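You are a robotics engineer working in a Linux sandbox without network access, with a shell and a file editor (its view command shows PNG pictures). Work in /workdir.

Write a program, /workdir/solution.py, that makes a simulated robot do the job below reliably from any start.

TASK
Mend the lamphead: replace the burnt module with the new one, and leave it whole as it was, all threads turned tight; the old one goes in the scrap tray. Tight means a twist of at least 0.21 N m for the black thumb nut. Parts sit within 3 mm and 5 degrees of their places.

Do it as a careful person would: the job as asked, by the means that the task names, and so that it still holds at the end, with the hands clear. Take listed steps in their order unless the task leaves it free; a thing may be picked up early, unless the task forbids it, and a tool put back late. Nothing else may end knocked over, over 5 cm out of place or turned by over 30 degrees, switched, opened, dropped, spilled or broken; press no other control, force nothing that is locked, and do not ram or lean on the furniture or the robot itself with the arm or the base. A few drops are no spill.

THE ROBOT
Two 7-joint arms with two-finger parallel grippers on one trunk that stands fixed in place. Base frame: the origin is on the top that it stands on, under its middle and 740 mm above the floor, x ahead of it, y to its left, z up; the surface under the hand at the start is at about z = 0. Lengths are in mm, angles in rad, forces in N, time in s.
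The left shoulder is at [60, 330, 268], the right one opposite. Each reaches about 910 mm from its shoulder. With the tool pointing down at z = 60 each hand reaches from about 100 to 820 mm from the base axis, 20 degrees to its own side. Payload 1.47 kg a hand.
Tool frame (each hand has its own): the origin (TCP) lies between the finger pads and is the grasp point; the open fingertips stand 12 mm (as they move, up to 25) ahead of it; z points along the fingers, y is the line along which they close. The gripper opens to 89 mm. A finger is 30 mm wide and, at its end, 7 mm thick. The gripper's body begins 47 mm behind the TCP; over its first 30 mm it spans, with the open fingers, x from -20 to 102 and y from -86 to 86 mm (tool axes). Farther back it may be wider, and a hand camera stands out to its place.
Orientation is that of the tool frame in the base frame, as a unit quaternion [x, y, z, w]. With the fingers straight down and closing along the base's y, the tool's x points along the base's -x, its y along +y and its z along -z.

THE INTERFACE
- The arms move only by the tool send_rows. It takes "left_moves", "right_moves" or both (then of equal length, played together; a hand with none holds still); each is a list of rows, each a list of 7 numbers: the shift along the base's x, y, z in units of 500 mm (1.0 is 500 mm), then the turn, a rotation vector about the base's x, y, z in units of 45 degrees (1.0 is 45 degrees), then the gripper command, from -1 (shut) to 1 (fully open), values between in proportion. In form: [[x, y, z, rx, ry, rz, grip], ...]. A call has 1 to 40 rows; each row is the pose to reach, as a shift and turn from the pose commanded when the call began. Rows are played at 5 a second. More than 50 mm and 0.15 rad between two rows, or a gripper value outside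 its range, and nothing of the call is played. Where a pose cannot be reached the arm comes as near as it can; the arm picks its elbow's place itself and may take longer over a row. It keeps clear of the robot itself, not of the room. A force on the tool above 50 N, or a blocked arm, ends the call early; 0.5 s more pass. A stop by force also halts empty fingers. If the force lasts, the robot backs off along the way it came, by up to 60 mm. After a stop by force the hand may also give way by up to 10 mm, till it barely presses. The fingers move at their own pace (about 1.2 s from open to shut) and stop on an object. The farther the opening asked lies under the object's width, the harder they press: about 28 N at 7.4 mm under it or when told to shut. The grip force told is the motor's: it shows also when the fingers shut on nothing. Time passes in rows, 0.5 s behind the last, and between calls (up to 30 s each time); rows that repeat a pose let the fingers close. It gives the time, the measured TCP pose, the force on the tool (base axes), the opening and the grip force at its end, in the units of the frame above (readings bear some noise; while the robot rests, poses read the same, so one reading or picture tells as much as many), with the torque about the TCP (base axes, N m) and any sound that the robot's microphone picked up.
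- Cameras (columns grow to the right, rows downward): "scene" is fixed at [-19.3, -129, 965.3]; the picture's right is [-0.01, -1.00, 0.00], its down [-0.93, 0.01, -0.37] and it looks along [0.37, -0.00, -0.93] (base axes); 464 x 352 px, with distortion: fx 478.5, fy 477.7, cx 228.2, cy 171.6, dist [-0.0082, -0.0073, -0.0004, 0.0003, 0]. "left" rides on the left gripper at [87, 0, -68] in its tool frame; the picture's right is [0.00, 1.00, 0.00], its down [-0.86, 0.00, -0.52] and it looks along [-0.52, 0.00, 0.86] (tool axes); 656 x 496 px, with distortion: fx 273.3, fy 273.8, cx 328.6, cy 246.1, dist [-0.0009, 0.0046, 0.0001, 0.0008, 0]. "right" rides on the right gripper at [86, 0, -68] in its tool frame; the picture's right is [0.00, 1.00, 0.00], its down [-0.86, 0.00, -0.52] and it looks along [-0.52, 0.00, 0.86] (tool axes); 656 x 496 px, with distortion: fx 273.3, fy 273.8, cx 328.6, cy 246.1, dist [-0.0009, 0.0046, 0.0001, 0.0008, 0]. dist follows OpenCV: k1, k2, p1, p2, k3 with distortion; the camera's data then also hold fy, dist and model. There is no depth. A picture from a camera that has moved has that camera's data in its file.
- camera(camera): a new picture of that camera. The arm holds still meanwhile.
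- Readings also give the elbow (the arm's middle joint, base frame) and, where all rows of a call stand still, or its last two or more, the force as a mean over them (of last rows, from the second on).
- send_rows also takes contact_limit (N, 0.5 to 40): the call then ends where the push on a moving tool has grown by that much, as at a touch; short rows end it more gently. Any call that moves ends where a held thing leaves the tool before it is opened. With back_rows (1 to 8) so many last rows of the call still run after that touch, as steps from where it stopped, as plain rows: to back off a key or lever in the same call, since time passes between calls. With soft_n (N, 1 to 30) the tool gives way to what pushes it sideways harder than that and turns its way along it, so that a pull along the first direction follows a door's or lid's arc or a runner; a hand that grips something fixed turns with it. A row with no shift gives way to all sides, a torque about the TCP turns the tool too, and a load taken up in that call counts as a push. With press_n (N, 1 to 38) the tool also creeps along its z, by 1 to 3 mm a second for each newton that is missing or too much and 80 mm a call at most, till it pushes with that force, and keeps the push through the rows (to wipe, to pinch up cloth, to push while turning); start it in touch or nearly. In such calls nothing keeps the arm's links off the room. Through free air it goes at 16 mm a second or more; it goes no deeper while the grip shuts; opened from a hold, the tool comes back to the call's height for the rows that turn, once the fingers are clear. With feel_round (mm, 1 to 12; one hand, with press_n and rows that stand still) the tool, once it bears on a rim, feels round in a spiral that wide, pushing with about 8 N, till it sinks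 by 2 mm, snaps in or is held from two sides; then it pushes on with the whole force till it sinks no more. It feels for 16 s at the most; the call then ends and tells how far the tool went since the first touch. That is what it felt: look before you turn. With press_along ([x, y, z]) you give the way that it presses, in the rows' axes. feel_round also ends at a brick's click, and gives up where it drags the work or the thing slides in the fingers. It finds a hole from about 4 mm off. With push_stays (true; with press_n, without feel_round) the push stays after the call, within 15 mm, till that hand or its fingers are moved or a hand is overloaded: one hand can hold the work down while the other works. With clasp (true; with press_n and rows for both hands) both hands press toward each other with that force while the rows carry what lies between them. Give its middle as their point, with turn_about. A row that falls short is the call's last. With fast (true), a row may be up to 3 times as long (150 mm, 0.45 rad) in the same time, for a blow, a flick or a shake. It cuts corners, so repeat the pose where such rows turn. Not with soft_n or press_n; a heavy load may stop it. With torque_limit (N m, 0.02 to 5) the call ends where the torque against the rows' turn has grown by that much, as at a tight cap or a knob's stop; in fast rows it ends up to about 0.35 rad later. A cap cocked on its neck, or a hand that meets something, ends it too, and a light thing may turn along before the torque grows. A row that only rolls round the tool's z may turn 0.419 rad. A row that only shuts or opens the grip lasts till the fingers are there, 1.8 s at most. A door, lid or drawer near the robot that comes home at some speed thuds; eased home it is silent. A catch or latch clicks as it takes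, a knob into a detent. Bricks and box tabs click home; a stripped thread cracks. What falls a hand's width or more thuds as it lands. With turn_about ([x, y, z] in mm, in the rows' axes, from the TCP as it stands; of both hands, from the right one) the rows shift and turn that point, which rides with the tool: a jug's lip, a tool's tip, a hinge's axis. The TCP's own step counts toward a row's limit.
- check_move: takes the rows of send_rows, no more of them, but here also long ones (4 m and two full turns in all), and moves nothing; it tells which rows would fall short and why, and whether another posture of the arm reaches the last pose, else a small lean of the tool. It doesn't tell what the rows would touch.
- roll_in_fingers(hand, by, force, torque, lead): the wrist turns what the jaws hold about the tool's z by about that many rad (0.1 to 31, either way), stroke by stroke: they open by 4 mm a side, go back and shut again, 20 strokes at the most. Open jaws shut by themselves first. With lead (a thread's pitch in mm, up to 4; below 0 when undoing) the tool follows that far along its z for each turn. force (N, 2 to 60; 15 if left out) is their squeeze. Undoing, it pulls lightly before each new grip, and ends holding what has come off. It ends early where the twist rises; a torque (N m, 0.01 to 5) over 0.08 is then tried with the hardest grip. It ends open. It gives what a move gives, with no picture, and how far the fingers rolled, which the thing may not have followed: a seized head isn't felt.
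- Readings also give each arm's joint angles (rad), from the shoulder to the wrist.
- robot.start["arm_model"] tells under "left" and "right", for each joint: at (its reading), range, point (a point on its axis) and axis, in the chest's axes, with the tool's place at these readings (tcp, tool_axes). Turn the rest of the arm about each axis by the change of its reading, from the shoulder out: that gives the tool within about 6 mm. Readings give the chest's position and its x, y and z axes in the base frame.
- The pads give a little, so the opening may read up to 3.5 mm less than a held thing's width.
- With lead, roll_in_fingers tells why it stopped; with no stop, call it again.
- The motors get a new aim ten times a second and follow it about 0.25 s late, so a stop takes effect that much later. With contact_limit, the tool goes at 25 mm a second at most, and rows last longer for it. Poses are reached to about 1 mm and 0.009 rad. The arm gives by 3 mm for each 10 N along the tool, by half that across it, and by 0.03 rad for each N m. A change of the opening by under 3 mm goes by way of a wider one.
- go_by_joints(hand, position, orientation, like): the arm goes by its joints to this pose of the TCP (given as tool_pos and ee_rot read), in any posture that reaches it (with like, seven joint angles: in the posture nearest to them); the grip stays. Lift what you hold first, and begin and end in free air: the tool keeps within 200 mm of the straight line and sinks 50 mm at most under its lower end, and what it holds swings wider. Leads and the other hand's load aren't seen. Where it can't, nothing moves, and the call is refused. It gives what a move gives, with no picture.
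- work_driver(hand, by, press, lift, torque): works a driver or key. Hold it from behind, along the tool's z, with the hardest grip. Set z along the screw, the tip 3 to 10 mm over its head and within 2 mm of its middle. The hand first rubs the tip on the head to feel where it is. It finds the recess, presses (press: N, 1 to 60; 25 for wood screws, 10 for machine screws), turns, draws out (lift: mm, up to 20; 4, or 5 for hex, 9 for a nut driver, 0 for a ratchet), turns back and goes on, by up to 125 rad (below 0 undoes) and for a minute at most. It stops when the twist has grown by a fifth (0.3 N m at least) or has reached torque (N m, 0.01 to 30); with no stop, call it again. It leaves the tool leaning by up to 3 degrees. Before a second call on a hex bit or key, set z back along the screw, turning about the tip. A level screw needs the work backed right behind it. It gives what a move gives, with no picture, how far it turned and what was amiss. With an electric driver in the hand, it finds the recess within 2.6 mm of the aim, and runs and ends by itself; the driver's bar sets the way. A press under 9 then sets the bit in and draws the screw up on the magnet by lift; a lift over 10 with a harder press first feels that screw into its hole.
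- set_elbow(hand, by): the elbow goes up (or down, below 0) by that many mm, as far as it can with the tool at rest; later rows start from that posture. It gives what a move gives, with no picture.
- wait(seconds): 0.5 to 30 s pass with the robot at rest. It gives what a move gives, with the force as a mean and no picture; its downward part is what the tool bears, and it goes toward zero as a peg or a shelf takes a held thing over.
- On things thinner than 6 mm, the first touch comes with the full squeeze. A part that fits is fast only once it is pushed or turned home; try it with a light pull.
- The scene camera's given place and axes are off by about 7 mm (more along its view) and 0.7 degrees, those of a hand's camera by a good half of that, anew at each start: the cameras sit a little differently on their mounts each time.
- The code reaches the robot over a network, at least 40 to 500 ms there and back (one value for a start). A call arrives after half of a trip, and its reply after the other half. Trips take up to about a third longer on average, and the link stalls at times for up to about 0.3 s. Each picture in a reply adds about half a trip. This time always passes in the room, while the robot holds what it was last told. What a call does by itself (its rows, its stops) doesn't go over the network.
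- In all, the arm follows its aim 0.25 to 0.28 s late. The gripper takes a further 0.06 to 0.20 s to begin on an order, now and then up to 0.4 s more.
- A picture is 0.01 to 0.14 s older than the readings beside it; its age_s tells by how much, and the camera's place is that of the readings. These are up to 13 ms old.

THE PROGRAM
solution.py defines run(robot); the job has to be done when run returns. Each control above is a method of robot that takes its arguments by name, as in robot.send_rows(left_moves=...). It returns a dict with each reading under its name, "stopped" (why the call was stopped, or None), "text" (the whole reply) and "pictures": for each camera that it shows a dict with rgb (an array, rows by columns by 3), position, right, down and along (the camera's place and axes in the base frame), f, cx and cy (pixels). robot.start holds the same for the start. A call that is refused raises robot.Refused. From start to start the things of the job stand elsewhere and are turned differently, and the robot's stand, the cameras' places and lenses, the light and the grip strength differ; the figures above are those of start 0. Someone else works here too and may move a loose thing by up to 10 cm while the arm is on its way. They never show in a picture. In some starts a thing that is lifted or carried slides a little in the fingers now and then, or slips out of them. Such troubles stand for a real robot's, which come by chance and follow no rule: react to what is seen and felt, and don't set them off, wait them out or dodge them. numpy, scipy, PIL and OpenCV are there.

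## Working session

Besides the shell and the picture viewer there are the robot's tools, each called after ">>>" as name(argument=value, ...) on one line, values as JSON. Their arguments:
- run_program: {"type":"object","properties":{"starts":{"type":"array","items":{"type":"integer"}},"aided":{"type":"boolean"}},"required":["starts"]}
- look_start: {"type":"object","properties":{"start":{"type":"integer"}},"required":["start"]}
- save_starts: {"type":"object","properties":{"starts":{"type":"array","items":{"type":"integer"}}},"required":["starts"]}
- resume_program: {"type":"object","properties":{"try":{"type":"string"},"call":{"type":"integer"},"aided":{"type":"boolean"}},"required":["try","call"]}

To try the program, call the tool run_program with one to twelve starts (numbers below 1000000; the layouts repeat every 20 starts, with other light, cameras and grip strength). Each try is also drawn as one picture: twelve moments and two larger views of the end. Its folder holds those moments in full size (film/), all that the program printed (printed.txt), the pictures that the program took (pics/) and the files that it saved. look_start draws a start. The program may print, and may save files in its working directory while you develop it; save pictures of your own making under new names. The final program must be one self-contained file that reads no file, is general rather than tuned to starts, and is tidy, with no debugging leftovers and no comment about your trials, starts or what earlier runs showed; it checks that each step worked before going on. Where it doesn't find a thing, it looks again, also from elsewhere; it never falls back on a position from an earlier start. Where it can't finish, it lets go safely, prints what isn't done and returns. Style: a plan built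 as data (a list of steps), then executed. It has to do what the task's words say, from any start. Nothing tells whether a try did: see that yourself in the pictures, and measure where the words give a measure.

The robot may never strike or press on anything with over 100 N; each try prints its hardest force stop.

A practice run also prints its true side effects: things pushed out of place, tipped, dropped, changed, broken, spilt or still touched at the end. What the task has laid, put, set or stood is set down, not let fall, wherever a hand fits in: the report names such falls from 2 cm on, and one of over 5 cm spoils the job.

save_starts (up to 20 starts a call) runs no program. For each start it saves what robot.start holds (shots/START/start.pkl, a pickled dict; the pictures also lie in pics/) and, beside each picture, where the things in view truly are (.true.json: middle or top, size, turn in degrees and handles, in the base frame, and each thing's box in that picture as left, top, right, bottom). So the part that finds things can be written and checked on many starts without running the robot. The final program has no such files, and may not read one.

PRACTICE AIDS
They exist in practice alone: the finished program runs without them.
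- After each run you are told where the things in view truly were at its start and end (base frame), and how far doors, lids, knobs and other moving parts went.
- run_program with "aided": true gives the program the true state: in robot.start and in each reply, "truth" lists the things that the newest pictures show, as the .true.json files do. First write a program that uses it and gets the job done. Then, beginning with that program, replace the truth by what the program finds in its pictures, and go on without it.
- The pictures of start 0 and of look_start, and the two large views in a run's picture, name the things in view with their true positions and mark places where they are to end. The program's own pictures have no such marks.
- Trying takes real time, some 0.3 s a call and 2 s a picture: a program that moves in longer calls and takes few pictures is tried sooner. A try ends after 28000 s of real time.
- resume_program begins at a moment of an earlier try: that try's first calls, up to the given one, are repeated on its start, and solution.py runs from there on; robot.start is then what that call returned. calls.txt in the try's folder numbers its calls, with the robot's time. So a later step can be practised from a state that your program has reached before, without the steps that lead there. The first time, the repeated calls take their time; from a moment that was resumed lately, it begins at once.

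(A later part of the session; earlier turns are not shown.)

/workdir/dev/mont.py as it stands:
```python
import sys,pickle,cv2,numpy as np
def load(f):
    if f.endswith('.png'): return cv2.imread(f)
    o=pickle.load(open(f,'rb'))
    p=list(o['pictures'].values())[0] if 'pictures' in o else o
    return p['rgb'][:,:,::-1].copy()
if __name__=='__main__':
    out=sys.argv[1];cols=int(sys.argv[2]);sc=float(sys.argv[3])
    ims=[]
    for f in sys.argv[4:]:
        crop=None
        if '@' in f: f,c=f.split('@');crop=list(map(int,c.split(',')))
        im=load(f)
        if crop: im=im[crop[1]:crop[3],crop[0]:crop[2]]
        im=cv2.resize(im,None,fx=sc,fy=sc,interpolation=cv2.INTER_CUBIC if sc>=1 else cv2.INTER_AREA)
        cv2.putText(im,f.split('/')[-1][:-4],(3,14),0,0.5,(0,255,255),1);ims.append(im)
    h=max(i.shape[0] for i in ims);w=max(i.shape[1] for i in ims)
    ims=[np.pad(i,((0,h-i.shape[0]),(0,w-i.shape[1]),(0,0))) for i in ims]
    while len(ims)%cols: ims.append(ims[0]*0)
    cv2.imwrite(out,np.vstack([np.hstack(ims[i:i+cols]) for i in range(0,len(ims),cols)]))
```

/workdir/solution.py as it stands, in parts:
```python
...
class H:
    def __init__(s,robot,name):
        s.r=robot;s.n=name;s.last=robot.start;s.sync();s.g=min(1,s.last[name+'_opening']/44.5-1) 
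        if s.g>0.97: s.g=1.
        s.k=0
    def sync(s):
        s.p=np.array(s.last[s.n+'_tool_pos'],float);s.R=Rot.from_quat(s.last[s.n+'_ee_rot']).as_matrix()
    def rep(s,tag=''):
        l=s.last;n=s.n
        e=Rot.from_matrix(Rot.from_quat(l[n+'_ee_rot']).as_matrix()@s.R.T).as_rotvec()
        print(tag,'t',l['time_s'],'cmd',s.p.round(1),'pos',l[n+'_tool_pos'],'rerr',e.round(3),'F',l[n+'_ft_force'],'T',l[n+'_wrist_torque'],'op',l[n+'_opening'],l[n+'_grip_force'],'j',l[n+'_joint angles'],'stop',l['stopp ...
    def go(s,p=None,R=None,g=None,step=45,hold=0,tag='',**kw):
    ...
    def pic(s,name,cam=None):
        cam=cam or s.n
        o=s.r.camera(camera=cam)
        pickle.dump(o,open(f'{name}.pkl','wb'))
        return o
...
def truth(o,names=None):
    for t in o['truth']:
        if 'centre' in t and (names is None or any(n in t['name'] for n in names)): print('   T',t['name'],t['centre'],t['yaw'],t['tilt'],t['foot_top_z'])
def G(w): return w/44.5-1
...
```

View /workdir/runs/004_start0/film.png

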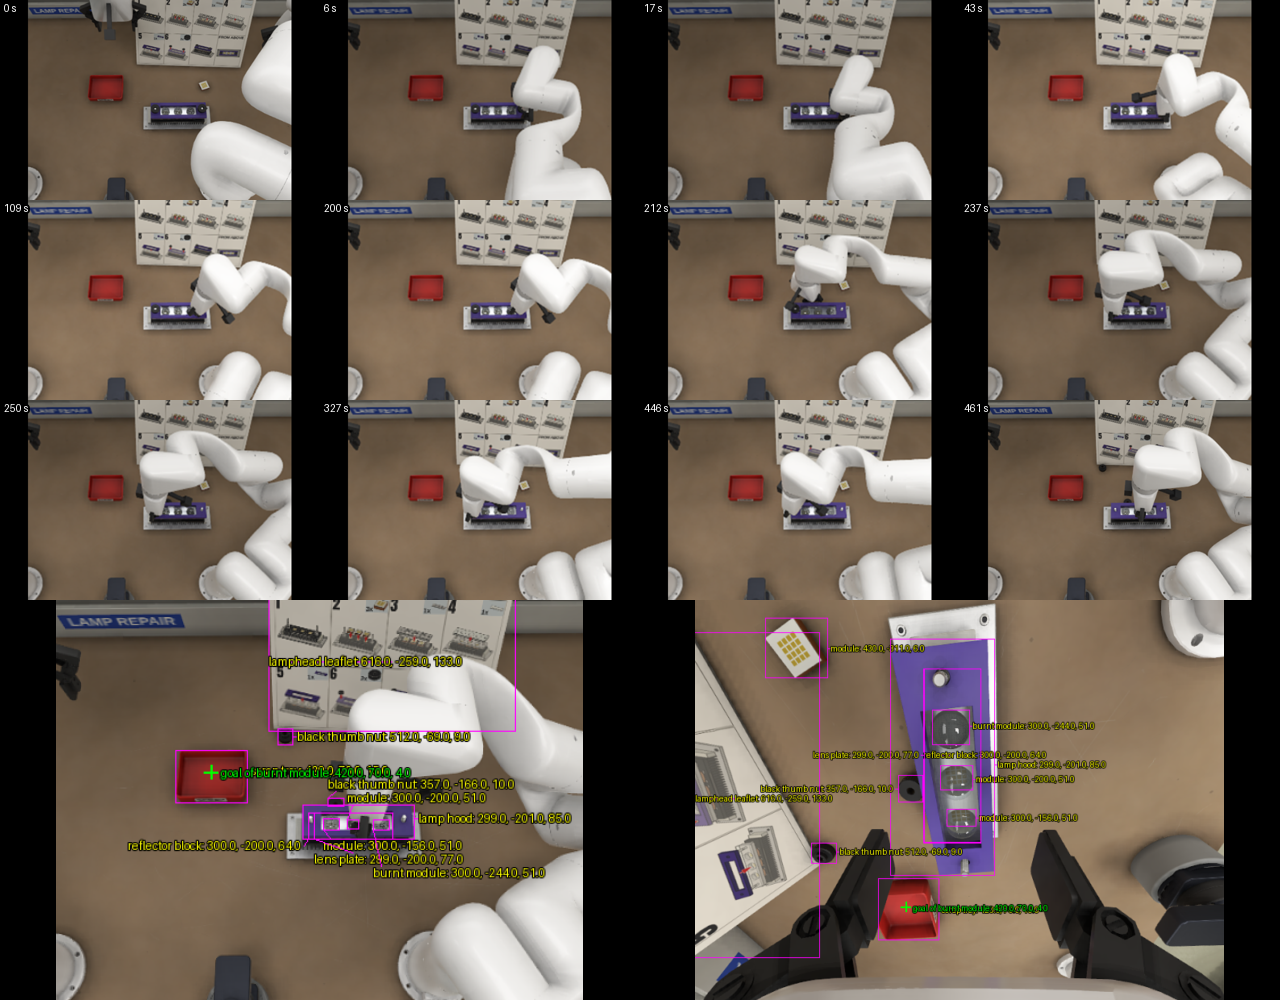

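```bash
cd /workdir; cat > dev/kin.py <<'E'
import pickle,numpy as np
from scipy.spatial.transform import Rotation as Rot
d=pickle.load(open('shots/0/start.pkl','rb'))
def fk(m,q):
    R=np.eye(3);t=np.zeros(3);pts=[]
    for a,p,ax,qi in zip(m['at'],m['point'],m['axis'],q):
        p=np.array(p);ax=np.array(ax)/np.linalg.norm(ax)
        pts.append(R@p+t)
        Ri=Rot.from_rotvec(ax*(qi-a)).as_matrix()
        t=R@(p-Ri@p)+t;R=R@Ri
    return R@np.array(m['tcp'])+t,R@np.array(m['tool_axes']).T,np.array(pts)
if __name__=='__main__':
  for n in ['right','left']:
    m=d['arm_model'][n]
    for q in [[0,0,0,0,0,0,0],[0,0,0,np.pi/2,0,np.pi/2,0],[0,0,0,np.pi,0,0,0]]:
        p,R,pts=fk(m,q);print(n,q,p.round(1),R.round(2).tolist());print(pts.round(1).tolist())
  m=d['arm_model']['right']
  for q in [[-0.344, -0.798, 0.607, 2.918, 0.511, 0.988, 1.377],[2.271, -1.644, -1.26, 2.487, -1.36, 1.815, -1.625]]:
    print(fk(m,q)[0]+[0,0,268.1])
E
python3 dev/kin.py
```

```text
right [0, 0, 0, 0, 0, 0, 0] [ -40.9 -330.1  882.3] [[-1.0, -0.0, -0.0], [0.0, -1.0, -0.0], [-0.0, -0.0, 1.0]]
[[60.0, -330.0, 0.0], [60.0, -330.0, 0.0], [60.0, -330.0, 293.0], [112.5, -330.1, 293.0], [35.0, -330.0, 635.5], [35.0, -330.0, 635.5], [-40.9, -330.0, 732.5]]
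right [0, 0, 0, 1.5707963267948966, 0, 1.5707963267948966, 0] [ 531.  -330.   123.7] [[1.0, 0.0, 0.0], [0.0, -1.0, -0.0], [0.0, 0.0, -1.0]]
[[60.0, -330.0, 0.0], [60.0, -330.0, 0.0], [60.0, -330.0, 293.0], [112.5, -330.1, 293.0], [455.0, -330.0, 370.5], [455.0, -330.0, 370.5], [531.0, -330.0, 273.5]]
right [0, 0, 0, 3.141592653589793, 0, 0, 0] [ 266.  -330.1 -296.3] [[1.0, 0.0, 0.0], [0.0, -1.0, -0.0], [0.0, 0.0, -1.0]]
[[60.0, -330.0, 0.0], [60.0, -330.0, 0.0], [60.0, -330.0, 293.0], [112.5, -330.1, 293.0], [190.0, -330.0, -49.5], [190.0, -330.0, -49.5], [266.0, -330.0, -146.5]]
left [0, 0, 0, 0, 0, 0, 0] [-41.1 330.  882.2] [[-1.0, 0.0, 0.0], [-0.0, -1.0, 0.0], [0.0, 0.0, 1.0]]
[[60.0, 330.0, 0.0], [60.0, 330.0, 0.0], [60.0, 330.0, 293.1], [112.5, 330.0, 293.0], [35.0, 330.0, 635.4], [35.0, 330.0, 635.4], [-41.1, 330.0, 732.4]]
left [0, 0, 0, 1.5707963267948966, 0, 1.5707963267948966, 0] [531.  330.  123.7] [[1.0, 0.0, -0.0], [0.0, -1.0, 0.0], [-0.0, -0.0, -1.0]]
[[60.0, 330.0, 0.0], [60.0, 330.0, 0.0], [60.0, 330.0, 293.1], [112.5, 330.0, 293.0], [454.9, 330.1, 370.5], [454.9, 330.1, 370.5], [531.0, 330.0, 273.5]]
left [0, 0, 0, 3.141592653589793, 0, 0, 0] [ 266.1  330.  -296.2] [[1.0, 0.0, -0.0], [0.0, -1.0, 0.0], [-0.0, -0.0, -1.0]]
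[[60.0, 330.0, 0.0], [60.0, 330.0, 0.0], [60.0, 330.0, 293.1], [112.5, 330.0, 293.0], [190.0, 330.0, -49.4], [190.0, 330.0, -49.4], [266.1, 330.0, -146.4]]
[ 299.9503089  -280.15553064  124.66920473]
[ 337.54778997 -113.56841948  114.79843533]
```

```bash
cd /workdir; cat > dev/lib1.py <<'E'
import numpy as np, pickle, cv2, time
from scipy.spatial.transform import Rotation as Rot
DOWN=np.diag([-1.,1.,-1.])
def rz(a): return Rot.from_euler('z',a).as_matrix()
def wrap(a): return (a+np.pi)%(2*np.pi)-np.pi
D=np.pi/180
def G(w): return float(np.clip(w/44.5-1,-1,1))
class Short(Exception): pass
class H:
    def __init__(s,robot,name,g=None):
        s.r=robot;s.n=name;s.last=robot.start
        s.g=g if g is not None else (1. if s.last[name+'_opening']>86 else G(s.last[name+'_opening']))
        s.sh=np.array([60,330 if name=='left' else -330.])
    def __getitem__(s,k): return s.last[s.n+'_'+k]
    @property
    def p(s): return np.array(s['tool_pos'],float)
    @property
    def R(s): return Rot.from_quat(s['ee_rot']).as_matrix()
    @property
    def yaw(s):
        M=s.R@DOWN; return np.arctan2(M[1,0]-M[0,1],M[0,0]+M[1,1])
    def az(s,p): return np.arctan2(p[1]-s.sh[1],p[0]-s.sh[0])
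    def turn_to(s,p,yaw):
        j=s['joint angles'][6]*(1 if s.n=='right' else -1)
        w0=j+wrap(s.az(s.p)-s.yaw+np.pi-j);w1=wrap(s.az(p)-yaw+np.pi)
        return wrap(s.az(p)-s.az(s.p))-(w1-w0)
    def rep(s,tag=''):
        M=s.R@DOWN
        print(f"{tag} t{s.last['time_s']} p{s['tool_pos']} yaw {s.yaw/D:.2f} tilt {M[0,2]:.3f} {M[1,2]:.3f} F{s['ft_force']} T{s['wrist_torque']} op {s['opening']} {s['grip_force']} j{np.round(s['joint angles'],2).tolist()}",('STOP '+s.last['stopped'][:90]) if s.last['stopped'] else '')
    def rows(s,p,yaw,g,step,hold,gain=1,tilt=(0,0)):
        turn=s.turn_to(p,yaw)
        if abs(wrap(yaw-s.yaw))<0.2 and abs(turn)>3 and abs(s['joint angles'][6])<2.9: turn=wrap(yaw-s.yaw)
        d=(p-s.p)*gain
        R1=Rot.from_rotvec([tilt[0],tilt[1],0]).as_matrix()@rz(yaw)@DOWN
        rest=Rot.from_matrix(R1@(rz(turn)@s.R).T).as_rotvec()
        n=max(1,int(np.ceil(max(np.linalg.norm(d)/step,(abs(turn)+np.linalg.norm(rest))/0.14))))
        out=[]
        for i in range(1,n+1+hold):
            f=min(i,n)/n
            out.append((d*f,Rot.from_rotvec(rest*f*gain)*Rot.from_rotvec([0,0,turn*f*gain])))
        return out
    def go(s,p=None,yaw=None,g=None,step=45,hold=1,tag='',gain=1,quiet=False,tilt=(0,0),**kw):
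        p=s.p if p is None else np.array(p,float);yaw=s.yaw if yaw is None else yaw;g=s.g if g is None else g
        pts=s.rows(p,yaw,g,step,hold,gain,tilt)
        d0=np.zeros(3);r0=Rot.identity()
        for k in range(0,len(pts),20):
            part=pts[k:k+20]
            rows=[list((d-d0)/500)+list((r*r0.inv()).as_rotvec()/(np.pi/4))+[g] for d,r in part]
            d0,r0=part[-1]
            s.last=s.r.send_rows(**{s.n+'_moves':rows},**kw);s.g=g
            if s.last['stopped']: break
        if not quiet or s.last['stopped']: s.rep(tag)
        if not s.last['stopped'] and (np.linalg.norm(s.p-p)>7 or abs(wrap(s.yaw-yaw))>0.06):
            print(s.last['text']);raise Short(p)
        return s.last
    def fine(s,p,yaw=None,n=5,tol=0.4,**kw):
        yaw=s.yaw if yaw is None else yaw;p=np.array(p,float)
        s.go(p,yaw,quiet=True,**kw);i=0
        for i in range(n):
            if np.linalg.norm((s.p-p)[:2])<tol and abs(wrap(s.yaw-yaw))<0.003: break
            s.go(p,yaw,quiet=True,gain=0.8)
        s.rep('fine%d'%i)
    def grip(s,g,hold=2):
        s.last=s.r.send_rows(**{s.n+'_moves':[[0]*6+[g]]*hold});s.g=g;s.rep('grip')
    def down(s,dz,lim=3,step=3,**kw):
        n=int(np.ceil(abs(dz)/step))
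        rows=[[0,0,-dz*i/n/500,0,0,0,s.g] for i in range(1,n+1)]
        s.last=s.r.send_rows(**{s.n+'_moves':rows},contact_limit=lim,**kw);s.rep('down')
        return s.last['stopped']
    def call(s,f,**kw):
        s.last=getattr(s.r,f)(**kw);s.rep(f)
        print('     ',[l for l in s.last['text'].split('\n') if not l.startswith(('left_','right_','chest','time_s','stops so'))]);return s.last
    def pic(s,name,cam=None):
        cam=cam or s.n
        o=s.r.camera(camera=cam)
        o['reading']={k:v for k,v in s.last.items() if k not in ('pictures',)}
        pickle.dump(o,open(f'{name}.pkl','wb'))
        return o
def truth(o,names=None):
    for t in o['truth']:
        if 'centre' in t and (names is None or any(n in t['name'] for n in names)): print('   T',t['name'],t['centre'],t['yaw'],t['tilt'],t['foot_top_z'])
E
cat dev/lib1.py > solution.py; cat >> solution.py <<'E'
def run(robot):
    h=H(robot,'right');l=H(robot,'left')
    l.go([400,250,350])
    h.last=l.last
    Y=-90*D
    h.go([330,-200,250],0.5);h.call('set_elbow',hand='right',by=300)
    for k,(y,spot) in enumerate([(-280,[190,0]),(-120,[190,60])]):
        h.go([300,y,160],Y,g=G(45))
        h.fine([300,y,130],Y);h.pic('d0_%d'%k)
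        h.down(14)
        for i in range(5):
            h.call('roll_in_fingers',hand='right',by=-31,force=15,torque=0.6,lead=-1.25)
            if h['grip_force']>3: break
        h.g=-1
        h.last=robot.send_rows(right_moves=[[0,0,i*10/500,0,0,0,-1] for i in range(1,5)])
        truth(h.pic('d1_%d'%k),['nut'])
        h.go(yaw=Y)
        h.call('set_elbow',hand='right',by=300)
        h.go(spot+[170],Y)
        h.go(spot+[40],Y)
        h.down(25);truth(h.pic('d2_%d'%k),['nut'])
        h.grip(G(45));truth(h.pic('d3_%d'%k),['nut'])
        h.go(spot+[170],Y)
    h.go([300,-200,160],Y,g=G(75));h.pic('d4')
E
```

```text
(no output)
```

>>> run_program(starts=[0], aided=true)

```text
start 0: the program ran to its end; ended at 431 s after 51 calls; force stops 0; side effects: none; picture: runs/005_start0/film.png
truly, at the start (base frame, mm): module middle [300.0, -156.0, 51.0], turned -90.0 degrees; module middle [300.0, -200.0, 51.0], turned -90.0 degrees; module middle [430.0, -311.0, 6.0], turned -161.0 degrees; reflector block middle [300.0, -200.0, 64.0], turned -90.0 degrees; lens plate middle [300.0, -200.0, 77.0], turned -90.0 degrees; lamp hood middle [300.0, -200.0, 84.0], turned -90.0 degrees; black thumb nut middle [300.0, -120.0, 99.0], turned -90.0 degrees; black thumb nut middle [300.0, -280.0, 99.0], turned -90.0 degrees; burnt module middle [300.0, -244.0, 51.0], turned -90.0 degrees; scrap top [420.0, 70.0, 4.0], turned -90.0 degrees; scrap tray middle [420.0, 70.0, 15.0], turned -90.0 degrees; lamphead leaflet middle [616.0, -259.0, 133.0], turned -93.0 degrees
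truly, at the end (base frame, mm): module middle [300.0, -156.0, 51.0], turned -90.0 degrees; module middle [300.0, -200.0, 51.0], turned -90.0 degrees; module middle [430.0, -311.0, 6.0], turned -161.0 degrees; reflector block middle [300.0, -200.0, 64.0], turned -90.0 degrees; lens plate middle [300.0, -200.0, 77.0], turned -90.0 degrees; lamp hood middle [300.0, -200.0, 85.0], turned -90.0 degrees; black thumb nut middle [192.0, 60.0, 9.0], turned -91.0 degrees; black thumb nut middle [189.0, -2.0, 9.0], turned -91.0 degrees; burnt module middle [300.0, -244.0, 51.0], turned -90.0 degrees; scrap top [420.0, 70.0, 4.0], turned -90.0 degrees; lamphead leaflet middle [616.0, -259.0, 133.0], turned -93.0 degrees; scrap tray middle [420.0, 70.0, 15.0], turned -90.0 degrees
 T[0.02, 0.05, 0.0] op 44.7 0.0 j[0.84, -0.34, -0.12, 2.72, -0.06, 0.76, -2.72] 
      ['fingers rolled: -14.486', 'strokes: 6']
roll_in_fingers t368.1 p[299.9, -120.0, 123.2] yaw 20.15 tilt -0.006 -0.003 F[-0.7, -0.4, 0.0] T[-0.01, -0.01, 0.02] op 44.7 0.0 j[0.87, -0.36, -0.16, 2.72, -0.08, 0.77, -2.71] 
      ['fingers rolled: -15.708', 'strokes: 6']
roll_in_fingers t412.9 p[300.2, -121.1, 130.1] yaw 60.26 tilt 0.001 -0.013 F[0.6, -0.2, 0.5] T[-0.02, 0.0, 0.03] op 30.2 28.0 j[1.66, -0.62, -0.96, 2.68, -0.62, 0.94, -3.0] STOP it has come off its thread and is still held
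      ['fingers rolled: -10.123', 'strokes: 4', 'stopped: it has come off its thread and is still held']
   T black thumb nut [300.0, -120.0, 152.0] 60.0 1 [142.0, 161.0]
   T black thumb nut [189.0, -2.0, 9.0] -91.0 0 [0.0, 18.0]
 t419.0 p[300.0, -121.3, 169.8] yaw -89.68 tilt -0.003 0.003 F[-0.9, 0.6, -0.6] T[0.02, 0.01, -0.02] op 30.2 27.3 j[1.16, -0.5, -0.43, 2.64, -0.25, 0.97, -0.65] 
set_elbow t420.0 p[299.7, -121.4, 170.5] yaw -89.60 tilt -0.003 0.003 F[0.7, -0.5, -0.3] T[0.0, -0.04, 0.03] op 30.2 27.8 j[0.95, -0.47, -0.23, 2.65, -0.13, 0.96, -0.75] 
      ['right hand out of reach, approached as far as the arm can: row 1']
 t422.0 p[187.8, 60.3, 171.2] yaw -90.32 tilt -0.001 -0.004 F[-0.3, 0.3, -0.6] T[-0.02, -0.03, -0.02] op 30.2 27.8 j[1.15, -0.13, 0.1, 2.35, 0.02, 0.91, -0.32] 
 t423.3 p[190.4, 60.2, 37.8] yaw -89.84 tilt 0.003 0.000 F[0.2, 1.3, -0.1] T[0.03, -0.02, 0.01] op 30.2 28.0 j[1.13, 0.18, 0.11, 2.46, -0.04, 0.5, -0.3] 
down t425.1 p[192.0, 59.4, 28.0] yaw -90.00 tilt 0.003 0.000 F[0.5, 0.5, 0.5] T[-0.01, -0.01, -0.02] op 30.2 27.8 j[1.13, 0.2, 0.11, 2.47, -0.04, 0.47, -0.3] STOP stopped in row 6 (right hand): the force on the tool changed by as much as was asked; the 
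   T black thumb nut [192.0, 59.0, 9.0] -91.0 1 [0.0, 18.0]
   T black thumb nut [189.0, -2.0, 9.0] -91.0 0 [0.0, 18.0]
grip t426.6 p[192.3, 60.2, 28.0] yaw -90.00 tilt 0.003 0.000 F[0.1, 0.3, -0.1] T[0.01, -0.02, -0.01] op 44.9 0.0 j[1.13, 0.21, 0.11, 2.46, -0.04, 0.48, -0.3] 
   T black thumb nut [192.0, 60.0, 9.0] -91.0 0 [0.0, 18.0]
   T black thumb nut [189.0, -2.0, 9.0] -91.0 0 [0.0, 18.0]
 t428.2 p[191.7, 57.8, 170.3] yaw -90.00 tilt 0.003 0.000 F[-0.2, -0.5, 0.2] T[-0.01, 0.04, -0.03] op 44.9 0.2 j[1.1, -0.13, 0.14, 2.35, 0.02, 0.91, -0.35] 
 t430.6 p[298.1, -198.3, 160.9] yaw -89.92 tilt -0.004 0.001 F[-0.1, -0.2, 0.1] T[0.0, 0.01, -0.01] op 74.9 0.0 j[0.78, -0.66, -0.27, 2.8, -0.2, 0.99, -0.9]
```

```bash
cd /workdir/runs/005_start0; cat printed.txt | cut -c1-260
```

```text
 t2.4 p[401.2, 250.2, 350.6] yaw 0.00 tilt 0.000 0.000 F[-0.1, -0.1, 0.6] T[0.01, -0.03, 0.0] op 88.8 0.0 j[0.32, -0.43, -0.07, 2.1, -0.03, 1.47, -2.88] 
 t4.5 p[328.4, -200.6, 253.1] yaw 28.71 tilt 0.001 0.004 F[-0.1, -0.1, -0.1] T[-0.03, -0.01, 0.01] op 88.6 0.2 j[-0.6, -0.94, 0.77, 2.47, 0.59, 1.47, 2.49] 
set_elbow t6.1 p[328.8, -200.9, 253.3] yaw 28.60 tilt 0.001 0.002 F[-0.7, 0.5, -1.3] T[0.01, 0.01, 0.01] op 88.6 0.0 j[0.3, -0.62, 0.12, 2.52, 0.07, 1.25, 3.02] 
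      ['right hand out of reach, approached as far as the arm can: row 1']
 t13.7 p[302.1, -279.8, 156.7] yaw -90.00 tilt -0.003 0.000 F[-0.6, 0.4, 0.6] T[0.01, 0.0, 0.02] op 45.3 0.0 j[1.09, -1.07, -0.83, 2.82, -0.74, 1.3, -0.72] 
fine4 t19.5 p[300.6, -280.5, 130.4] yaw -89.60 tilt -0.001 -0.007 F[0.1, -0.4, 0.0] T[0.0, 0.0, 0.01] op 45.3 0.2 j[1.08, -1.05, -0.91, 2.87, -0.81, 1.22, -0.73] 
down t21.3 p[301.2, -279.3, 116.4] yaw -89.60 tilt 0.000 -0.006 F[0.7, 0.9, 0.4] T[-0.01, -0.01, 0.0] op 45.3 0.1 j[1.08, -1.01, -0.95, 2.89, -0.84, 1.16, -0.72] 
roll_in_fingers t85.8 p[299.8, -280.2, 119.0] yaw 40.24 tilt 0.007 0.015 F[0.5, 0.2, 1.5] T[0.0, -0.02, -0.03] op 44.4 0.0 j[0.99, -0.91, -0.84, 2.89, -0.73, 1.1, -3.06] 
      ['fingers rolled: -14.835', 'strokes: 6']
roll_in_fingers t160.3 p[300.2, -279.3, 122.9] yaw 39.88 tilt -0.002 0.016 F[0.4, -0.2, -1.2] T[0.01, 0.0, 0.0] op 44.8 0.1 j[0.96, -0.9, -0.8, 2.9, -0.7, 1.09, -3.07] 
      ['fingers rolled: -15.708', 'strokes: 6']
roll_in_fingers t205.0 p[300.7, -279.2, 129.2] yaw 40.13 tilt -0.007 0.008 F[-0.2, 0.7, -0.3] T[0.03, 0.0, -0.01] op 29.9 27.6 j[1.04, -1.0, -0.87, 2.88, -0.78, 1.18, -3.0] STOP it has come off its thread and is still held
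      ['fingers rolled: -9.425', 'strokes: 4', 'stopped: it has come off its thread and is still held']
   T black thumb nut [300.0, -120.0, 99.0] -90.0 0 [90.0, 108.0]
   T black thumb nut [301.0, -280.0, 153.0] 39.0 2 [143.0, 163.0]
 t210.6 p[300.8, -278.5, 170.3] yaw -90.00 tilt 0.004 -0.001 F[0.2, 0.0, -1.1] T[0.01, -0.01, 0.0] op 29.9 28.4 j[0.67, -0.84, -0.44, 2.83, -0.36, 1.13, -1.04] 
set_elbow t211.8 p[300.6, -278.5, 170.2] yaw -89.84 tilt 0.004 -0.001 F[-0.2, -0.8, 0.6] T[0.03, 0.04, 0.0] op 29.9 27.8 j[0.31, -0.78, -0.1, 2.84, -0.08, 1.07, -1.29] 
      ['right hand out of reach, approached as far as the arm can: row 1']
 t213.9 p[190.4, 1.7, 170.4] yaw -90.00 tilt 0.000 -0.003 F[-0.3, 0.3, -0.6] T[-0.03, 0.01, 0.01] op 29.9 28.1 j[0.66, -0.36, 0.52, 2.53, 0.22, 0.94, -0.55] 
 t215.3 p[191.0, -0.8, 39.6] yaw -90.00 tilt -0.006 0.006 F[0.2, 0.4, 0.6] T[-0.02, -0.02, 0.01] op 29.9 27.6 j[0.58, 0.02, 0.61, 2.66, -0.05, 0.46, -0.34] 
down t217.2 p[189.3, -2.4, 26.6] yaw -90.00 tilt -0.006 0.006 F[0.3, 0.1, 0.1] T[-0.03, -0.01, 0.01] op 29.9 28.1 j[0.58, 0.07, 0.59, 2.67, -0.12, 0.41, -0.28] STOP stopped in row 7 (right hand): the force on the tool changed by as much as was asked; the 
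   T black thumb nut [300.0, -120.0, 99.0] -90.0 0 [90.0, 108.0]
   T black thumb nut [189.0, -2.0, 9.0] -91.0 1 [0.0, 18.0]
grip t218.7 p[189.3, -2.3, 26.6] yaw -90.00 tilt -0.006 0.006 F[0.9, -0.1, 0.3] T[-0.02, -0.03, 0.02] op 44.7 0.1 j[0.58, 0.07, 0.59, 2.67, -0.12, 0.41, -0.28] 
   T black thumb nut [300.0, -120.0, 99.0] -90.0 0 [90.0, 108.0]
   T black thumb nut [189.0, -2.0, 9.0] -91.0 0 [0.0, 18.0]
 t220.3 p[190.9, 0.3, 171.4] yaw -90.00 tilt -0.003 0.000 F[0.4, -1.0, 0.1] T[-0.03, 0.01, 0.01] op 44.7 0.0 j[0.63, -0.37, 0.54, 2.53, 0.23, 0.94, -0.56] 
 t221.9 p[297.6, -121.9, 157.4] yaw -90.00 tilt 0.000 0.000 F[0.0, -0.3, 0.0] T[0.02, 0.0, -0.03] op 44.7 0.1 j[0.48, -0.45, 0.24, 2.68, 0.13, 0.91, -0.96] 
fine4 t226.9 p[300.0, -120.2, 130.3] yaw -90.00 tilt 0.000 0.000 F[-0.1, -0.3, 0.6] T[0.01, 0.01, 0.0] op 44.7 0.0 j[0.48, -0.38, 0.25, 2.71, 0.13, 0.8, -0.95] 
down t228.6 p[300.6, -119.8, 117.6] yaw -90.00 tilt 0.000 0.000 F[-0.6, -0.1, -0.6] T[-0.03, 0.0, -0.04] op 44.7 0.1 j[0.48, -0.34, 0.26, 2.72, 0.12, 0.76, -0.95] 
roll_in_fingers t294.2 p[300.5, -119.9, 120.3] yaw 19.70 tilt 0.002 0.002 F[0.7, 0.4, 0.1] T[0.02, 0.05, 0.0] op 44.7 0.0 j[0.84, -0.34, -0.12, 2.72, -0.06, 0.76, -2.72] 
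      ['fingers rolled: -14.486', 'strokes: 6']
roll_in_fingers t368.1 p[299.9, -120.0, 123.2] yaw 20.15 tilt -0.006 -0.003 F[-0.7, -0.4, 0.0] T[-0.01, -0.01, 0.02] op 44.7 0.0 j[0.87, -0.36, -0.16, 2.72, -0.08, 0.77, -2.71] 
      ['fingers rolled: -15.708', 'strokes: 6']
roll_in_fingers t412.9 p[300.2, -121.1, 130.1] yaw 60.26 tilt 0.001 -0.013 F[0.6, -0.2, 0.5] T[-0.02, 0.0, 0.03] op 30.2 28.0 j[1.66, -0.62, -0.96, 2.68, -0.62, 0.94, -3.0] STOP it has come off its thread and is still held
      ['fingers rolled: -10.123', 'strokes: 4', 'stopped: it has come off its thread and is still held']
   T black thumb nut [300.0, -120.0, 152.0] 60.0 1 [142.0, 161.0]
   T black thumb nut [189.0, -2.0, 9.0] -91.0 0 [0.0, 18.0]
 t419.0 p[300.0, -121.3, 169.8] yaw -89.68 tilt -0.003 0.003 F[-0.9, 0.6, -0.6] T[0.02, 0.01, -0.02] op 30.2 27.3 j[1.16, -0.5, -0.43, 2.64, -0.25, 0.97, -0.65] 
set_elbow t420.0 p[299.7, -121.4, 170.5] yaw -89.60 tilt -0.003 0.003 F[0.7, -0.5, -0.3] T[0.0, -0.04, 0.03] op 30.2 27.8 j[0.95, -0.47, -0.23, 2.65, -0.13, 0.96, -0.75] 
      ['right hand out of reach, approached as far as the arm can: row 1']
 t422.0 p[187.8, 60.3, 171.2] yaw -90.32 tilt -0.001 -0.004 F[-0.3, 0.3, -0.6] T[-0.02, -0.03, -0.02] op 30.2 27.8 j[1.15, -0.13, 0.1, 2.35, 0.02, 0.91, -0.32] 
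 t423.3 p[190.4, 60.2, 37.8] yaw -89.84 tilt 0.003 0.000 F[0.2, 1.3, -0.1] T[0.03, -0.02, 0.01] op 30.2 28.0 j[1.13, 0.18, 0.11, 2.46, -0.04, 0.5, -0.3] 
down t425.1 p[192.0, 59.4, 28.0] yaw -90.00 tilt 0.003 0.000 F[0.5, 0.5, 0.5] T[-0.01, -0.01, -0.02] op 30.2 27.8 j[1.13, 0.2, 0.11, 2.47, -0.04, 0.47, -0.3] STOP stopped in row 6 (right hand): the force on the tool changed by as much as was asked; the 
   T black thumb nut [192.0, 59.0, 9.0] -91.0 1 [0.0, 18.0]
   T black thumb nut [189.0, -2.0, 9.0] -91.0 0 [0.0, 18.0]
grip t426.6 p[192.3, 60.2, 28.0] yaw -90.00 tilt 0.003 0.000 F[0.1, 0.3, -0.1] T[0.01, -0.02, -0.01] op 44.9 0.0 j[1.13, 0.21, 0.11, 2.46, -0.04, 0.48, -0.3] 
   T black thumb nut [192.0, 60.0, 9.0] -91.0 0 [0.0, 18.0]
   T black thumb nut [189.0, -2.0, 9.0] -91.0 0 [0.0, 18.0]
 t428.2 p[191.7, 57.8, 170.3] yaw -90.00 tilt 0.003 0.000 F[-0.2, -0.5, 0.2] T[-0.01, 0.04, -0.03] op 44.9 0.2 j[1.1, -0.13, 0.14, 2.35, 0.02, 0.91, -0.35] 
 t430.6 p[298.1, -198.3, 160.9] yaw -89.92 tilt -0.004 0.001 F[-0.1, -0.2, 0.1] T[0.0, 0.01, -0.01] op 74.9 0.0 j[0.78, -0.66, -0.27, 2.8, -0.2, 0.99, -0.9] 
```

```bash
cd /workdir; cat dev/lib1.py > solution.py; cat >> solution.py <<'E'
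def run(robot):
    h=H(robot,'right')
    Y=-90*D
    for nm,key,w,z,spot in [('hood','hood',56,102,[440,-140]),('lens','lens',50,93.7,[280,50]),('refl','refl',44,83,[280,260])]:
        h.go([300,-200,160],Y,g=G(w+16));h.pic(nm+'0')
        h.fine([300,-200,125],Y);h.pic(nm+'1')
        h.down(125-z);h.fine([300,-200,z],Y)
        h.grip(-1,4);truth(h.pic(nm+'2'),[key])
        h.down(-12,lim=8);truth(h.pic(nm+'3'),[key])
        h.down(-(140-h.p[2]),lim=8,step=5);truth(h.pic(nm+'4'),[key])
        h.go([300,-200,175],Y);h.pic(nm+'5')
        h.go(spot+[175],Y);h.pic(nm+'6')
        h.go(spot+[35],Y)
        h.down(20);truth(h.pic(nm+'7'),[key])
        h.grip(G(w+16));
        h.go(spot+[70],Y);truth(h.pic(nm+'8'),[key])
        h.go(spot+[175],Y);h.pic(nm+'9')
    h.go([300,-200,175],Y,g=G(50));h.pic('m0')
    h.go([300,-244,130],Y);h.pic('m1')
    h.fine([300,-244,95],Y);h.pic('m2')
    h.down(95-74);h.grip(-1,4);truth(h.pic('m3'),['burnt'])
    h.down(-20,lim=8);truth(h.pic('m4'),['burnt'])
    h.go([300,-244,175],Y);h.pic('m5')
    h.go([420,70,175],Y);h.pic('m6')
    h.go([420,70,45],Y);h.down(25);truth(h.pic('m7'),['burnt'])
    h.grip(G(50));h.go([420,70,175],Y);truth(h.pic('m8'),['burnt'])
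    h.go([300,-244,175],Y,g=1);h.go([300,-244,110],Y);h.pic('n0')
    h.go([300,-300,110],Y);h.pic('n1')
    h.go([300,-244,175],Y)
    h.go([300,-244,175],180*D);h.go([300,-244,120],180*D);h.pic('n2')
    h.go([270,-244,120],180*D);h.pic('n3')
    h.go([300,-244,175],180*D)
    h.go([300,-244,175],Y)
E
```

```text
(no output)
```

>>> resume_program(try="005_start0", call=51, aided=true)

```text
start 0: the program crashed; ended at 507 s after 78 calls; force stops 0; side effects: ch reflector is still touched; picture: runs/006_start0/film.png
truly, at the start (base frame, mm): module middle [300.0, -156.0, 51.0], turned -90.0 degrees; module middle [300.0, -200.0, 51.0], turned -90.0 degrees; module middle [430.0, -311.0, 6.0], turned -161.0 degrees; reflector block middle [300.0, -200.0, 64.0], turned -90.0 degrees; lens plate middle [300.0, -200.0, 77.0], turned -90.0 degrees; lamp hood middle [300.0, -200.0, 84.0], turned -90.0 degrees; black thumb nut middle [300.0, -120.0, 99.0], turned -90.0 degrees; black thumb nut middle [300.0, -280.0, 99.0], turned -90.0 degrees; burnt module middle [300.0, -244.0, 51.0], turned -90.0 degrees; scrap top [420.0, 70.0, 4.0], turned -90.0 degrees; scrap tray middle [420.0, 70.0, 15.0], turned -90.0 degrees; lamphead leaflet middle [616.0, -259.0, 133.0], turned -93.0 degrees
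truly, at the end (base frame, mm): module middle [300.0, -156.0, 51.0], turned -90.0 degrees; module middle [300.0, -200.0, 51.0], turned -90.0 degrees; module middle [430.0, -311.0, 6.0], turned -161.0 degrees; reflector block middle [283.0, 199.0, 155.0], turned -90.0 degrees; lens plate middle [282.0, 51.0, 7.0], turned -90.0 degrees; lamp hood middle [441.0, -141.0, 6.0], turned -90.0 degrees; black thumb nut middle [192.0, 60.0, 9.0], turned -91.0 degrees; black thumb nut middle [189.0, -2.0, 9.0], turned -91.0 degrees; burnt module middle [300.0, -244.0, 51.0], turned -90.0 degrees; scrap top [420.0, 70.0, 4.0], turned -90.0 degrees; scrap tray middle [420.0, 70.0, 15.0], turned -90.0 degrees
0, -0.02, 0.0] op 59.7 0.1 j[0.76, -0.43, -0.3, 2.91, -0.21, 0.65, -0.92] 
grip t499.1 p[300.4, -199.5, 82.9] yaw -90.16 tilt 0.001 0.001 F[0.7, -0.9, 0.7] T[-0.09, -0.01, 0.05] op 44.2 27.6 j[0.76, -0.43, -0.3, 2.91, -0.2, 0.66, -0.92] 
   T reflector block [300.0, -200.0, 64.0] -90.0 0 [58.0, 70.0]
down t500.5 p[299.6, -200.0, 94.9] yaw -90.16 tilt 0.000 0.003 F[1.7, 0.4, -1.6] T[0.02, -0.02, 0.05] op 44.2 27.3 j[0.75, -0.48, -0.29, 2.9, -0.2, 0.71, -0.92] 
   T reflector block [299.0, -200.0, 76.0] -90.0 0 [70.0, 82.0]
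down t503.2 p[299.9, -199.0, 140.0] yaw -90.16 tilt 0.000 0.003 F[0.8, 0.6, -2.3] T[0.03, 0.03, -0.03] op 44.2 27.6 j[0.75, -0.6, -0.26, 2.83, -0.19, 0.91, -0.92] 
   T reflector block [300.0, -200.0, 121.0] -90.0 0 [115.0, 128.0]
 t504.2 p[300.4, -200.8, 175.5] yaw -89.68 tilt 0.003 -0.006 F[-1.1, -0.3, -1.6] T[0.0, 0.02, 0.02] op 44.2 27.5 j[0.75, -0.67, -0.25, 2.76, -0.17, 1.04, -0.94] 
 t507.1 p[282.7, 199.2, 173.4] yaw -89.84 tilt -0.001 0.004 F[-0.7, -0.1, -1.8] T[0.03, 0.02, 0.0] op 44.2 27.8 j[1.11, 0.4, 0.07, 1.68, -0.04, 1.07, -0.38] 
time_s: 507.1
left_tool_pos: [401.2, 250.2, 350.6]
left_ee_rot: [0.0, 1.0, 0.0, 0.0]
left_ft_force: [0.3, 0.1, -0.2]
left_wrist_torque: [0.04, -0.01, 0.0]
left_opening: 88.8
left_grip_force: 0.0
left_joint angles: [0.325, -0.431, -0.073, 2.105, -0.031, 1.466, -2.882]
left_elbow: [-11.0, 356.8, 555.4]
right_tool_pos: [282.7, 199.2, 173.4]
right_ee_rot: [0.706, 0.708, -0.001, 0.002]
right_ft_force: [-0.7, -0.1, -1.8]
right_wrist_torque: [0.03, 0.02, 0.0]
right_opening: 44.2
right_grip_force: 27.8
right_joint angles: [1.114, 0.396, 0.072, 1.681, -0.035, 1.068, -0.375]
right_elbow: [129.9, -181.3, 517.1]
right hand out of reach, approached as far as the arm can: row 10 (row 10: the arm would meet the other arm; short by 20.0 mm and 0.0 rad)
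right joints allow a turn about the tool's z of: [3.665, -0.698]
chest position: [0.1, 0.1, 268.1]
chest axes: [[1.0, 0.0001, 0.0], [-0.0001, 1.0, 0.0], [0.0, 0.0, 1.0]]
Traceback (most recent call last):
  File "solution.py", line 93, in run
    h.go(spot+[175],Y);h.pic(nm+'6')
    ~~~~^^^^^^^^^^^^^^
  File "solution.py", line 54, in go
    print(s.last['text']);raise Short(p)
                          ^^^^^^^^^^^^^^
<run_path>.Short: [280. 260. 175.]
```

```bash
cd /workdir/runs/006_start0; head -50 printed.txt | sed 's/ j\[[^]]*\]//' | cut -c1-150; python3 ../../dev/mont.py ../../dev/m.png 3 1 {hood,lens,refl}{0,4,8}.pkl
```

```text
 t431.6 p[300.2, -200.1, 159.9] yaw -89.84 tilt -0.003 0.003 F[0.4, 0.4, -0.4] T[-0.05, -0.03, 0.02] op 71.2 0.1 
fine1 t433.7 p[300.1, -200.3, 125.0] yaw -89.84 tilt 0.004 -0.001 F[0.6, 0.2, 0.0] T[0.02, 0.0, 0.02] op 71.2 0.0 
down t435.9 p[300.7, -200.6, 101.5] yaw -89.84 tilt 0.004 -0.001 F[0.3, 0.1, 0.2] T[-0.01, 0.0, 0.01] op 71.2 0.0 
fine4 t440.8 p[300.1, -200.1, 101.7] yaw -90.16 tilt -0.001 0.007 F[0.2, -1.0, -0.9] T[0.0, 0.0, 0.03] op 71.2 0.0 
grip t442.8 p[300.2, -200.1, 101.8] yaw -90.16 tilt -0.001 0.007 F[0.0, 0.8, 0.9] T[0.05, -0.03, -0.01] op 56.0 26.8 
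   T lamp hood [300.0, -200.0, 85.0] -90.0 0 [79.0, 90.0]
down t444.2 p[299.4, -199.5, 113.4] yaw -90.16 tilt -0.001 0.007 F[0.8, 0.1, 0.8] T[-0.04, 0.02, 0.03] op 56.0 27.3 
   T lamp hood [299.0, -199.0, 96.0] -90.0 0 [91.0, 102.0]
down t446.4 p[299.9, -199.9, 141.3] yaw -90.16 tilt -0.001 0.007 F[1.5, 0.6, -0.8] T[-0.01, 0.02, -0.01] op 56.0 26.6 
   T lamp hood [300.0, -200.0, 124.0] -90.0 0 [118.0, 129.0]
 t447.5 p[299.2, -200.4, 174.4] yaw -89.68 tilt 0.003 -0.003 F[-0.5, 0.0, -0.9] T[0.04, -0.02, 0.03] op 56.0 27.2 
 t449.1 p[439.5, -139.0, 173.4] yaw -90.16 tilt 0.003 -0.000 F[-0.1, 0.1, -0.6] T[-0.03, -0.04, -0.01] op 56.0 27.3 
 t450.8 p[441.0, -142.4, 35.1] yaw -90.16 tilt -0.004 0.001 F[0.8, 0.3, -0.8] T[-0.04, -0.01, -0.02] op 56.0 27.8 
down t452.6 p[440.5, -140.8, 23.6] yaw -90.16 tilt -0.004 0.001 F[-0.6, 0.6, -0.9] T[0.0, 0.02, 0.03] op 56.0 27.5 STOP stopped in row 6 (right hand):
   T lamp hood [441.0, -141.0, 6.0] -90.0 0 [0.0, 12.0]
grip t454.1 p[440.5, -140.8, 23.5] yaw -90.16 tilt -0.004 0.001 F[-0.5, -0.3, 0.5] T[0.04, -0.01, 0.01] op 72.1 0.1 
 t455.3 p[440.6, -139.9, 69.4] yaw -89.68 tilt 0.003 0.000 F[-0.4, -0.2, 0.3] T[-0.01, 0.01, 0.01] op 72.4 0.1 
   T lamp hood [441.0, -141.0, 6.0] -90.0 0 [0.0, 11.0]
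 t456.8 p[437.8, -139.8, 175.1] yaw -90.16 tilt -0.003 -0.003 F[0.9, -0.1, 0.3] T[0.02, -0.03, -0.01] op 72.4 0.1 
 t458.4 p[301.6, -200.1, 159.6] yaw -90.08 tilt 0.000 0.003 F[0.3, 0.2, 0.9] T[-0.01, 0.0, 0.01] op 66.4 0.0 
fine2 t461.4 p[300.0, -199.7, 124.4] yaw -90.16 tilt 0.001 -0.004 F[0.4, -0.3, 0.2] T[-0.01, -0.03, -0.05] op 65.8 0.1 
down t464.3 p[298.9, -199.9, 93.6] yaw -90.16 tilt 0.001 -0.004 F[-0.5, 0.3, 0.0] T[0.01, 0.01, 0.03] op 65.8 0.1 
fine2 t467.3 p[300.2, -199.8, 93.7] yaw -89.84 tilt -0.003 -0.000 F[-0.3, 0.9, -0.3] T[0.03, 0.01, 0.01] op 66.2 0.1 
grip t469.2 p[300.2, -199.8, 93.7] yaw -89.84 tilt -0.003 -0.000 F[-1.0, 0.0, 1.2] T[-0.25, 0.02, -0.07] op 50.0 27.2 
   T lens plate [300.0, -200.0, 77.0] -90.0 0 [70.0, 84.0]
down t470.7 p[299.9, -199.1, 105.7] yaw -89.84 tilt -0.003 -0.000 F[-0.7, 0.6, -0.4] T[-0.01, 0.0, -0.03] op 50.0 27.4 
   T lens plate [300.0, -199.0, 89.0] -90.0 0 [82.0, 96.0]
down t472.8 p[300.2, -199.5, 139.9] yaw -89.84 tilt -0.004 -0.001 F[-0.4, 0.1, -0.6] T[-0.02, -0.02, -0.01] op 50.0 27.1 
   T lens plate [300.0, -200.0, 123.0] -90.0 0 [116.0, 130.0]
 t473.9 p[299.1, -200.3, 174.8] yaw -90.32 tilt 0.001 0.001 F[0.3, -0.2, -1.1] T[0.03, 0.02, 0.01] op 50.0 26.9 
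 t475.9 p[280.3, 49.1, 174.8] yaw -89.84 tilt 0.000 -0.003 F[0.7, -0.5, -1.1] T[0.0, -0.04, 0.03] op 50.0 27.3 
 t477.6 p[280.9, 49.7, 34.7] yaw -89.92 tilt 0.001 -0.001 F[-0.1, -0.1, -0.6] T[-0.02, 0.01, 0.03] op 50.0 27.8 
down t479.3 p[281.5, 52.0, 23.8] yaw -89.92 tilt -0.001 -0.001 F[0.7, -0.2, 0.0] T[0.06, -0.06, -0.01] op 50.0 27.4 STOP stopped in row 6 (right hand)
   T lens plate [281.0, 51.0, 7.0] -90.0 0 [0.0, 14.0]
grip t480.8 p[281.5, 52.0, 23.7] yaw -89.92 tilt 0.001 -0.001 F[0.5, -0.5, 0.5] T[0.01, -0.01, 0.02] op 66.4 0.1 
 t482.2 p[278.6, 49.4, 69.1] yaw -89.84 tilt -0.003 0.006 F[0.0, -0.1, 0.6] T[-0.04, -0.02, 0.02] op 66.4 0.0 
   T lens plate [282.0, 51.0, 7.0] -90.0 0 [0.0, 14.0]
 t483.6 p[279.4, 50.9, 177.4] yaw -89.84 tilt 0.000 0.000 F[-0.2, 1.1, -0.7] T[0.06, -0.01, -0.02] op 66.4 0.2 
 t485.7 p[301.8, -200.7, 160.0] yaw -90.16 tilt 0.000 0.003 F[0.2, 0.0, -0.2] T[0.02, -0.02, 0.02] op 59.7 0.0 
fine1 t487.8 p[299.8, -200.1, 124.4] yaw -90.16 tilt 0.000 0.003 F[-0.6, -0.1, 0.4] T[0.02, -0.02, 0.02] op 59.7 0.1 
down t491.2 p[301.0, -199.8, 82.0] yaw -90.16 tilt 0.000 0.003 F[-1.1, 0.2, -0.7] T[0.03, -0.03, -0.04] op 59.7 0.0 
fine4 t497.1 p[300.6, -199.4, 83.0] yaw -90.16 tilt 0.000 0.003 F[0.9, -0.5, 0.4] T[0.0, -0.02, 0.0] op 59.7 0.1 
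grip t499.1 p[300.4, -199.5, 82.9] yaw -90.16 tilt 0.001 0.001 F[0.7, -0.9, 0.7] T[-0.09, -0.01, 0.05] op 44.2 27.6 
   T reflector block [300.0, -200.0, 64.0] -90.0 0 [58.0, 70.0]
down t500.5 p[299.6, -200.0, 94.9] yaw -90.16 tilt 0.000 0.003 F[1.7, 0.4, -1.6] T[0.02, -0.02, 0.05] op 44.2 27.3 
   T reflector block [299.0, -200.0, 76.0] -90.0 0 [70.0, 82.0]
down t503.2 p[299.9, -199.0, 140.0] yaw -90.16 tilt 0.000 0.003 F[0.8, 0.6, -2.3] T[0.03, 0.03, -0.03] op 44.2 27.6 
   T reflector block [300.0, -200.0, 121.0] -90.0 0 [115.0, 128.0]
 t504.2 p[300.4, -200.8, 175.5] yaw -89.68 tilt 0.003 -0.006 F[-1.1, -0.3, -1.6] T[0.0, 0.02, 0.02] op 44.2 27.5 
 t507.1 p[282.7, 199.2, 173.4] yaw -89.84 tilt -0.001 0.004 F[-0.7, -0.1, -1.8] T[0.03, 0.02, 0.0] op 44.2 27.8 Traceback (most recent call last):
  File "/workdir/runs/006_start0/../../dev/mont.py", line 13, in <module>
    im=load(f)
  File "/workdir/runs/006_start0/../../dev/mont.py", line 4, in load
    o=pickle.load(open(f,'rb'))
                  ~~~~^^^^^^^^
FileNotFoundError: [Errno 2] No such file or directory: 'refl8.pkl'
```

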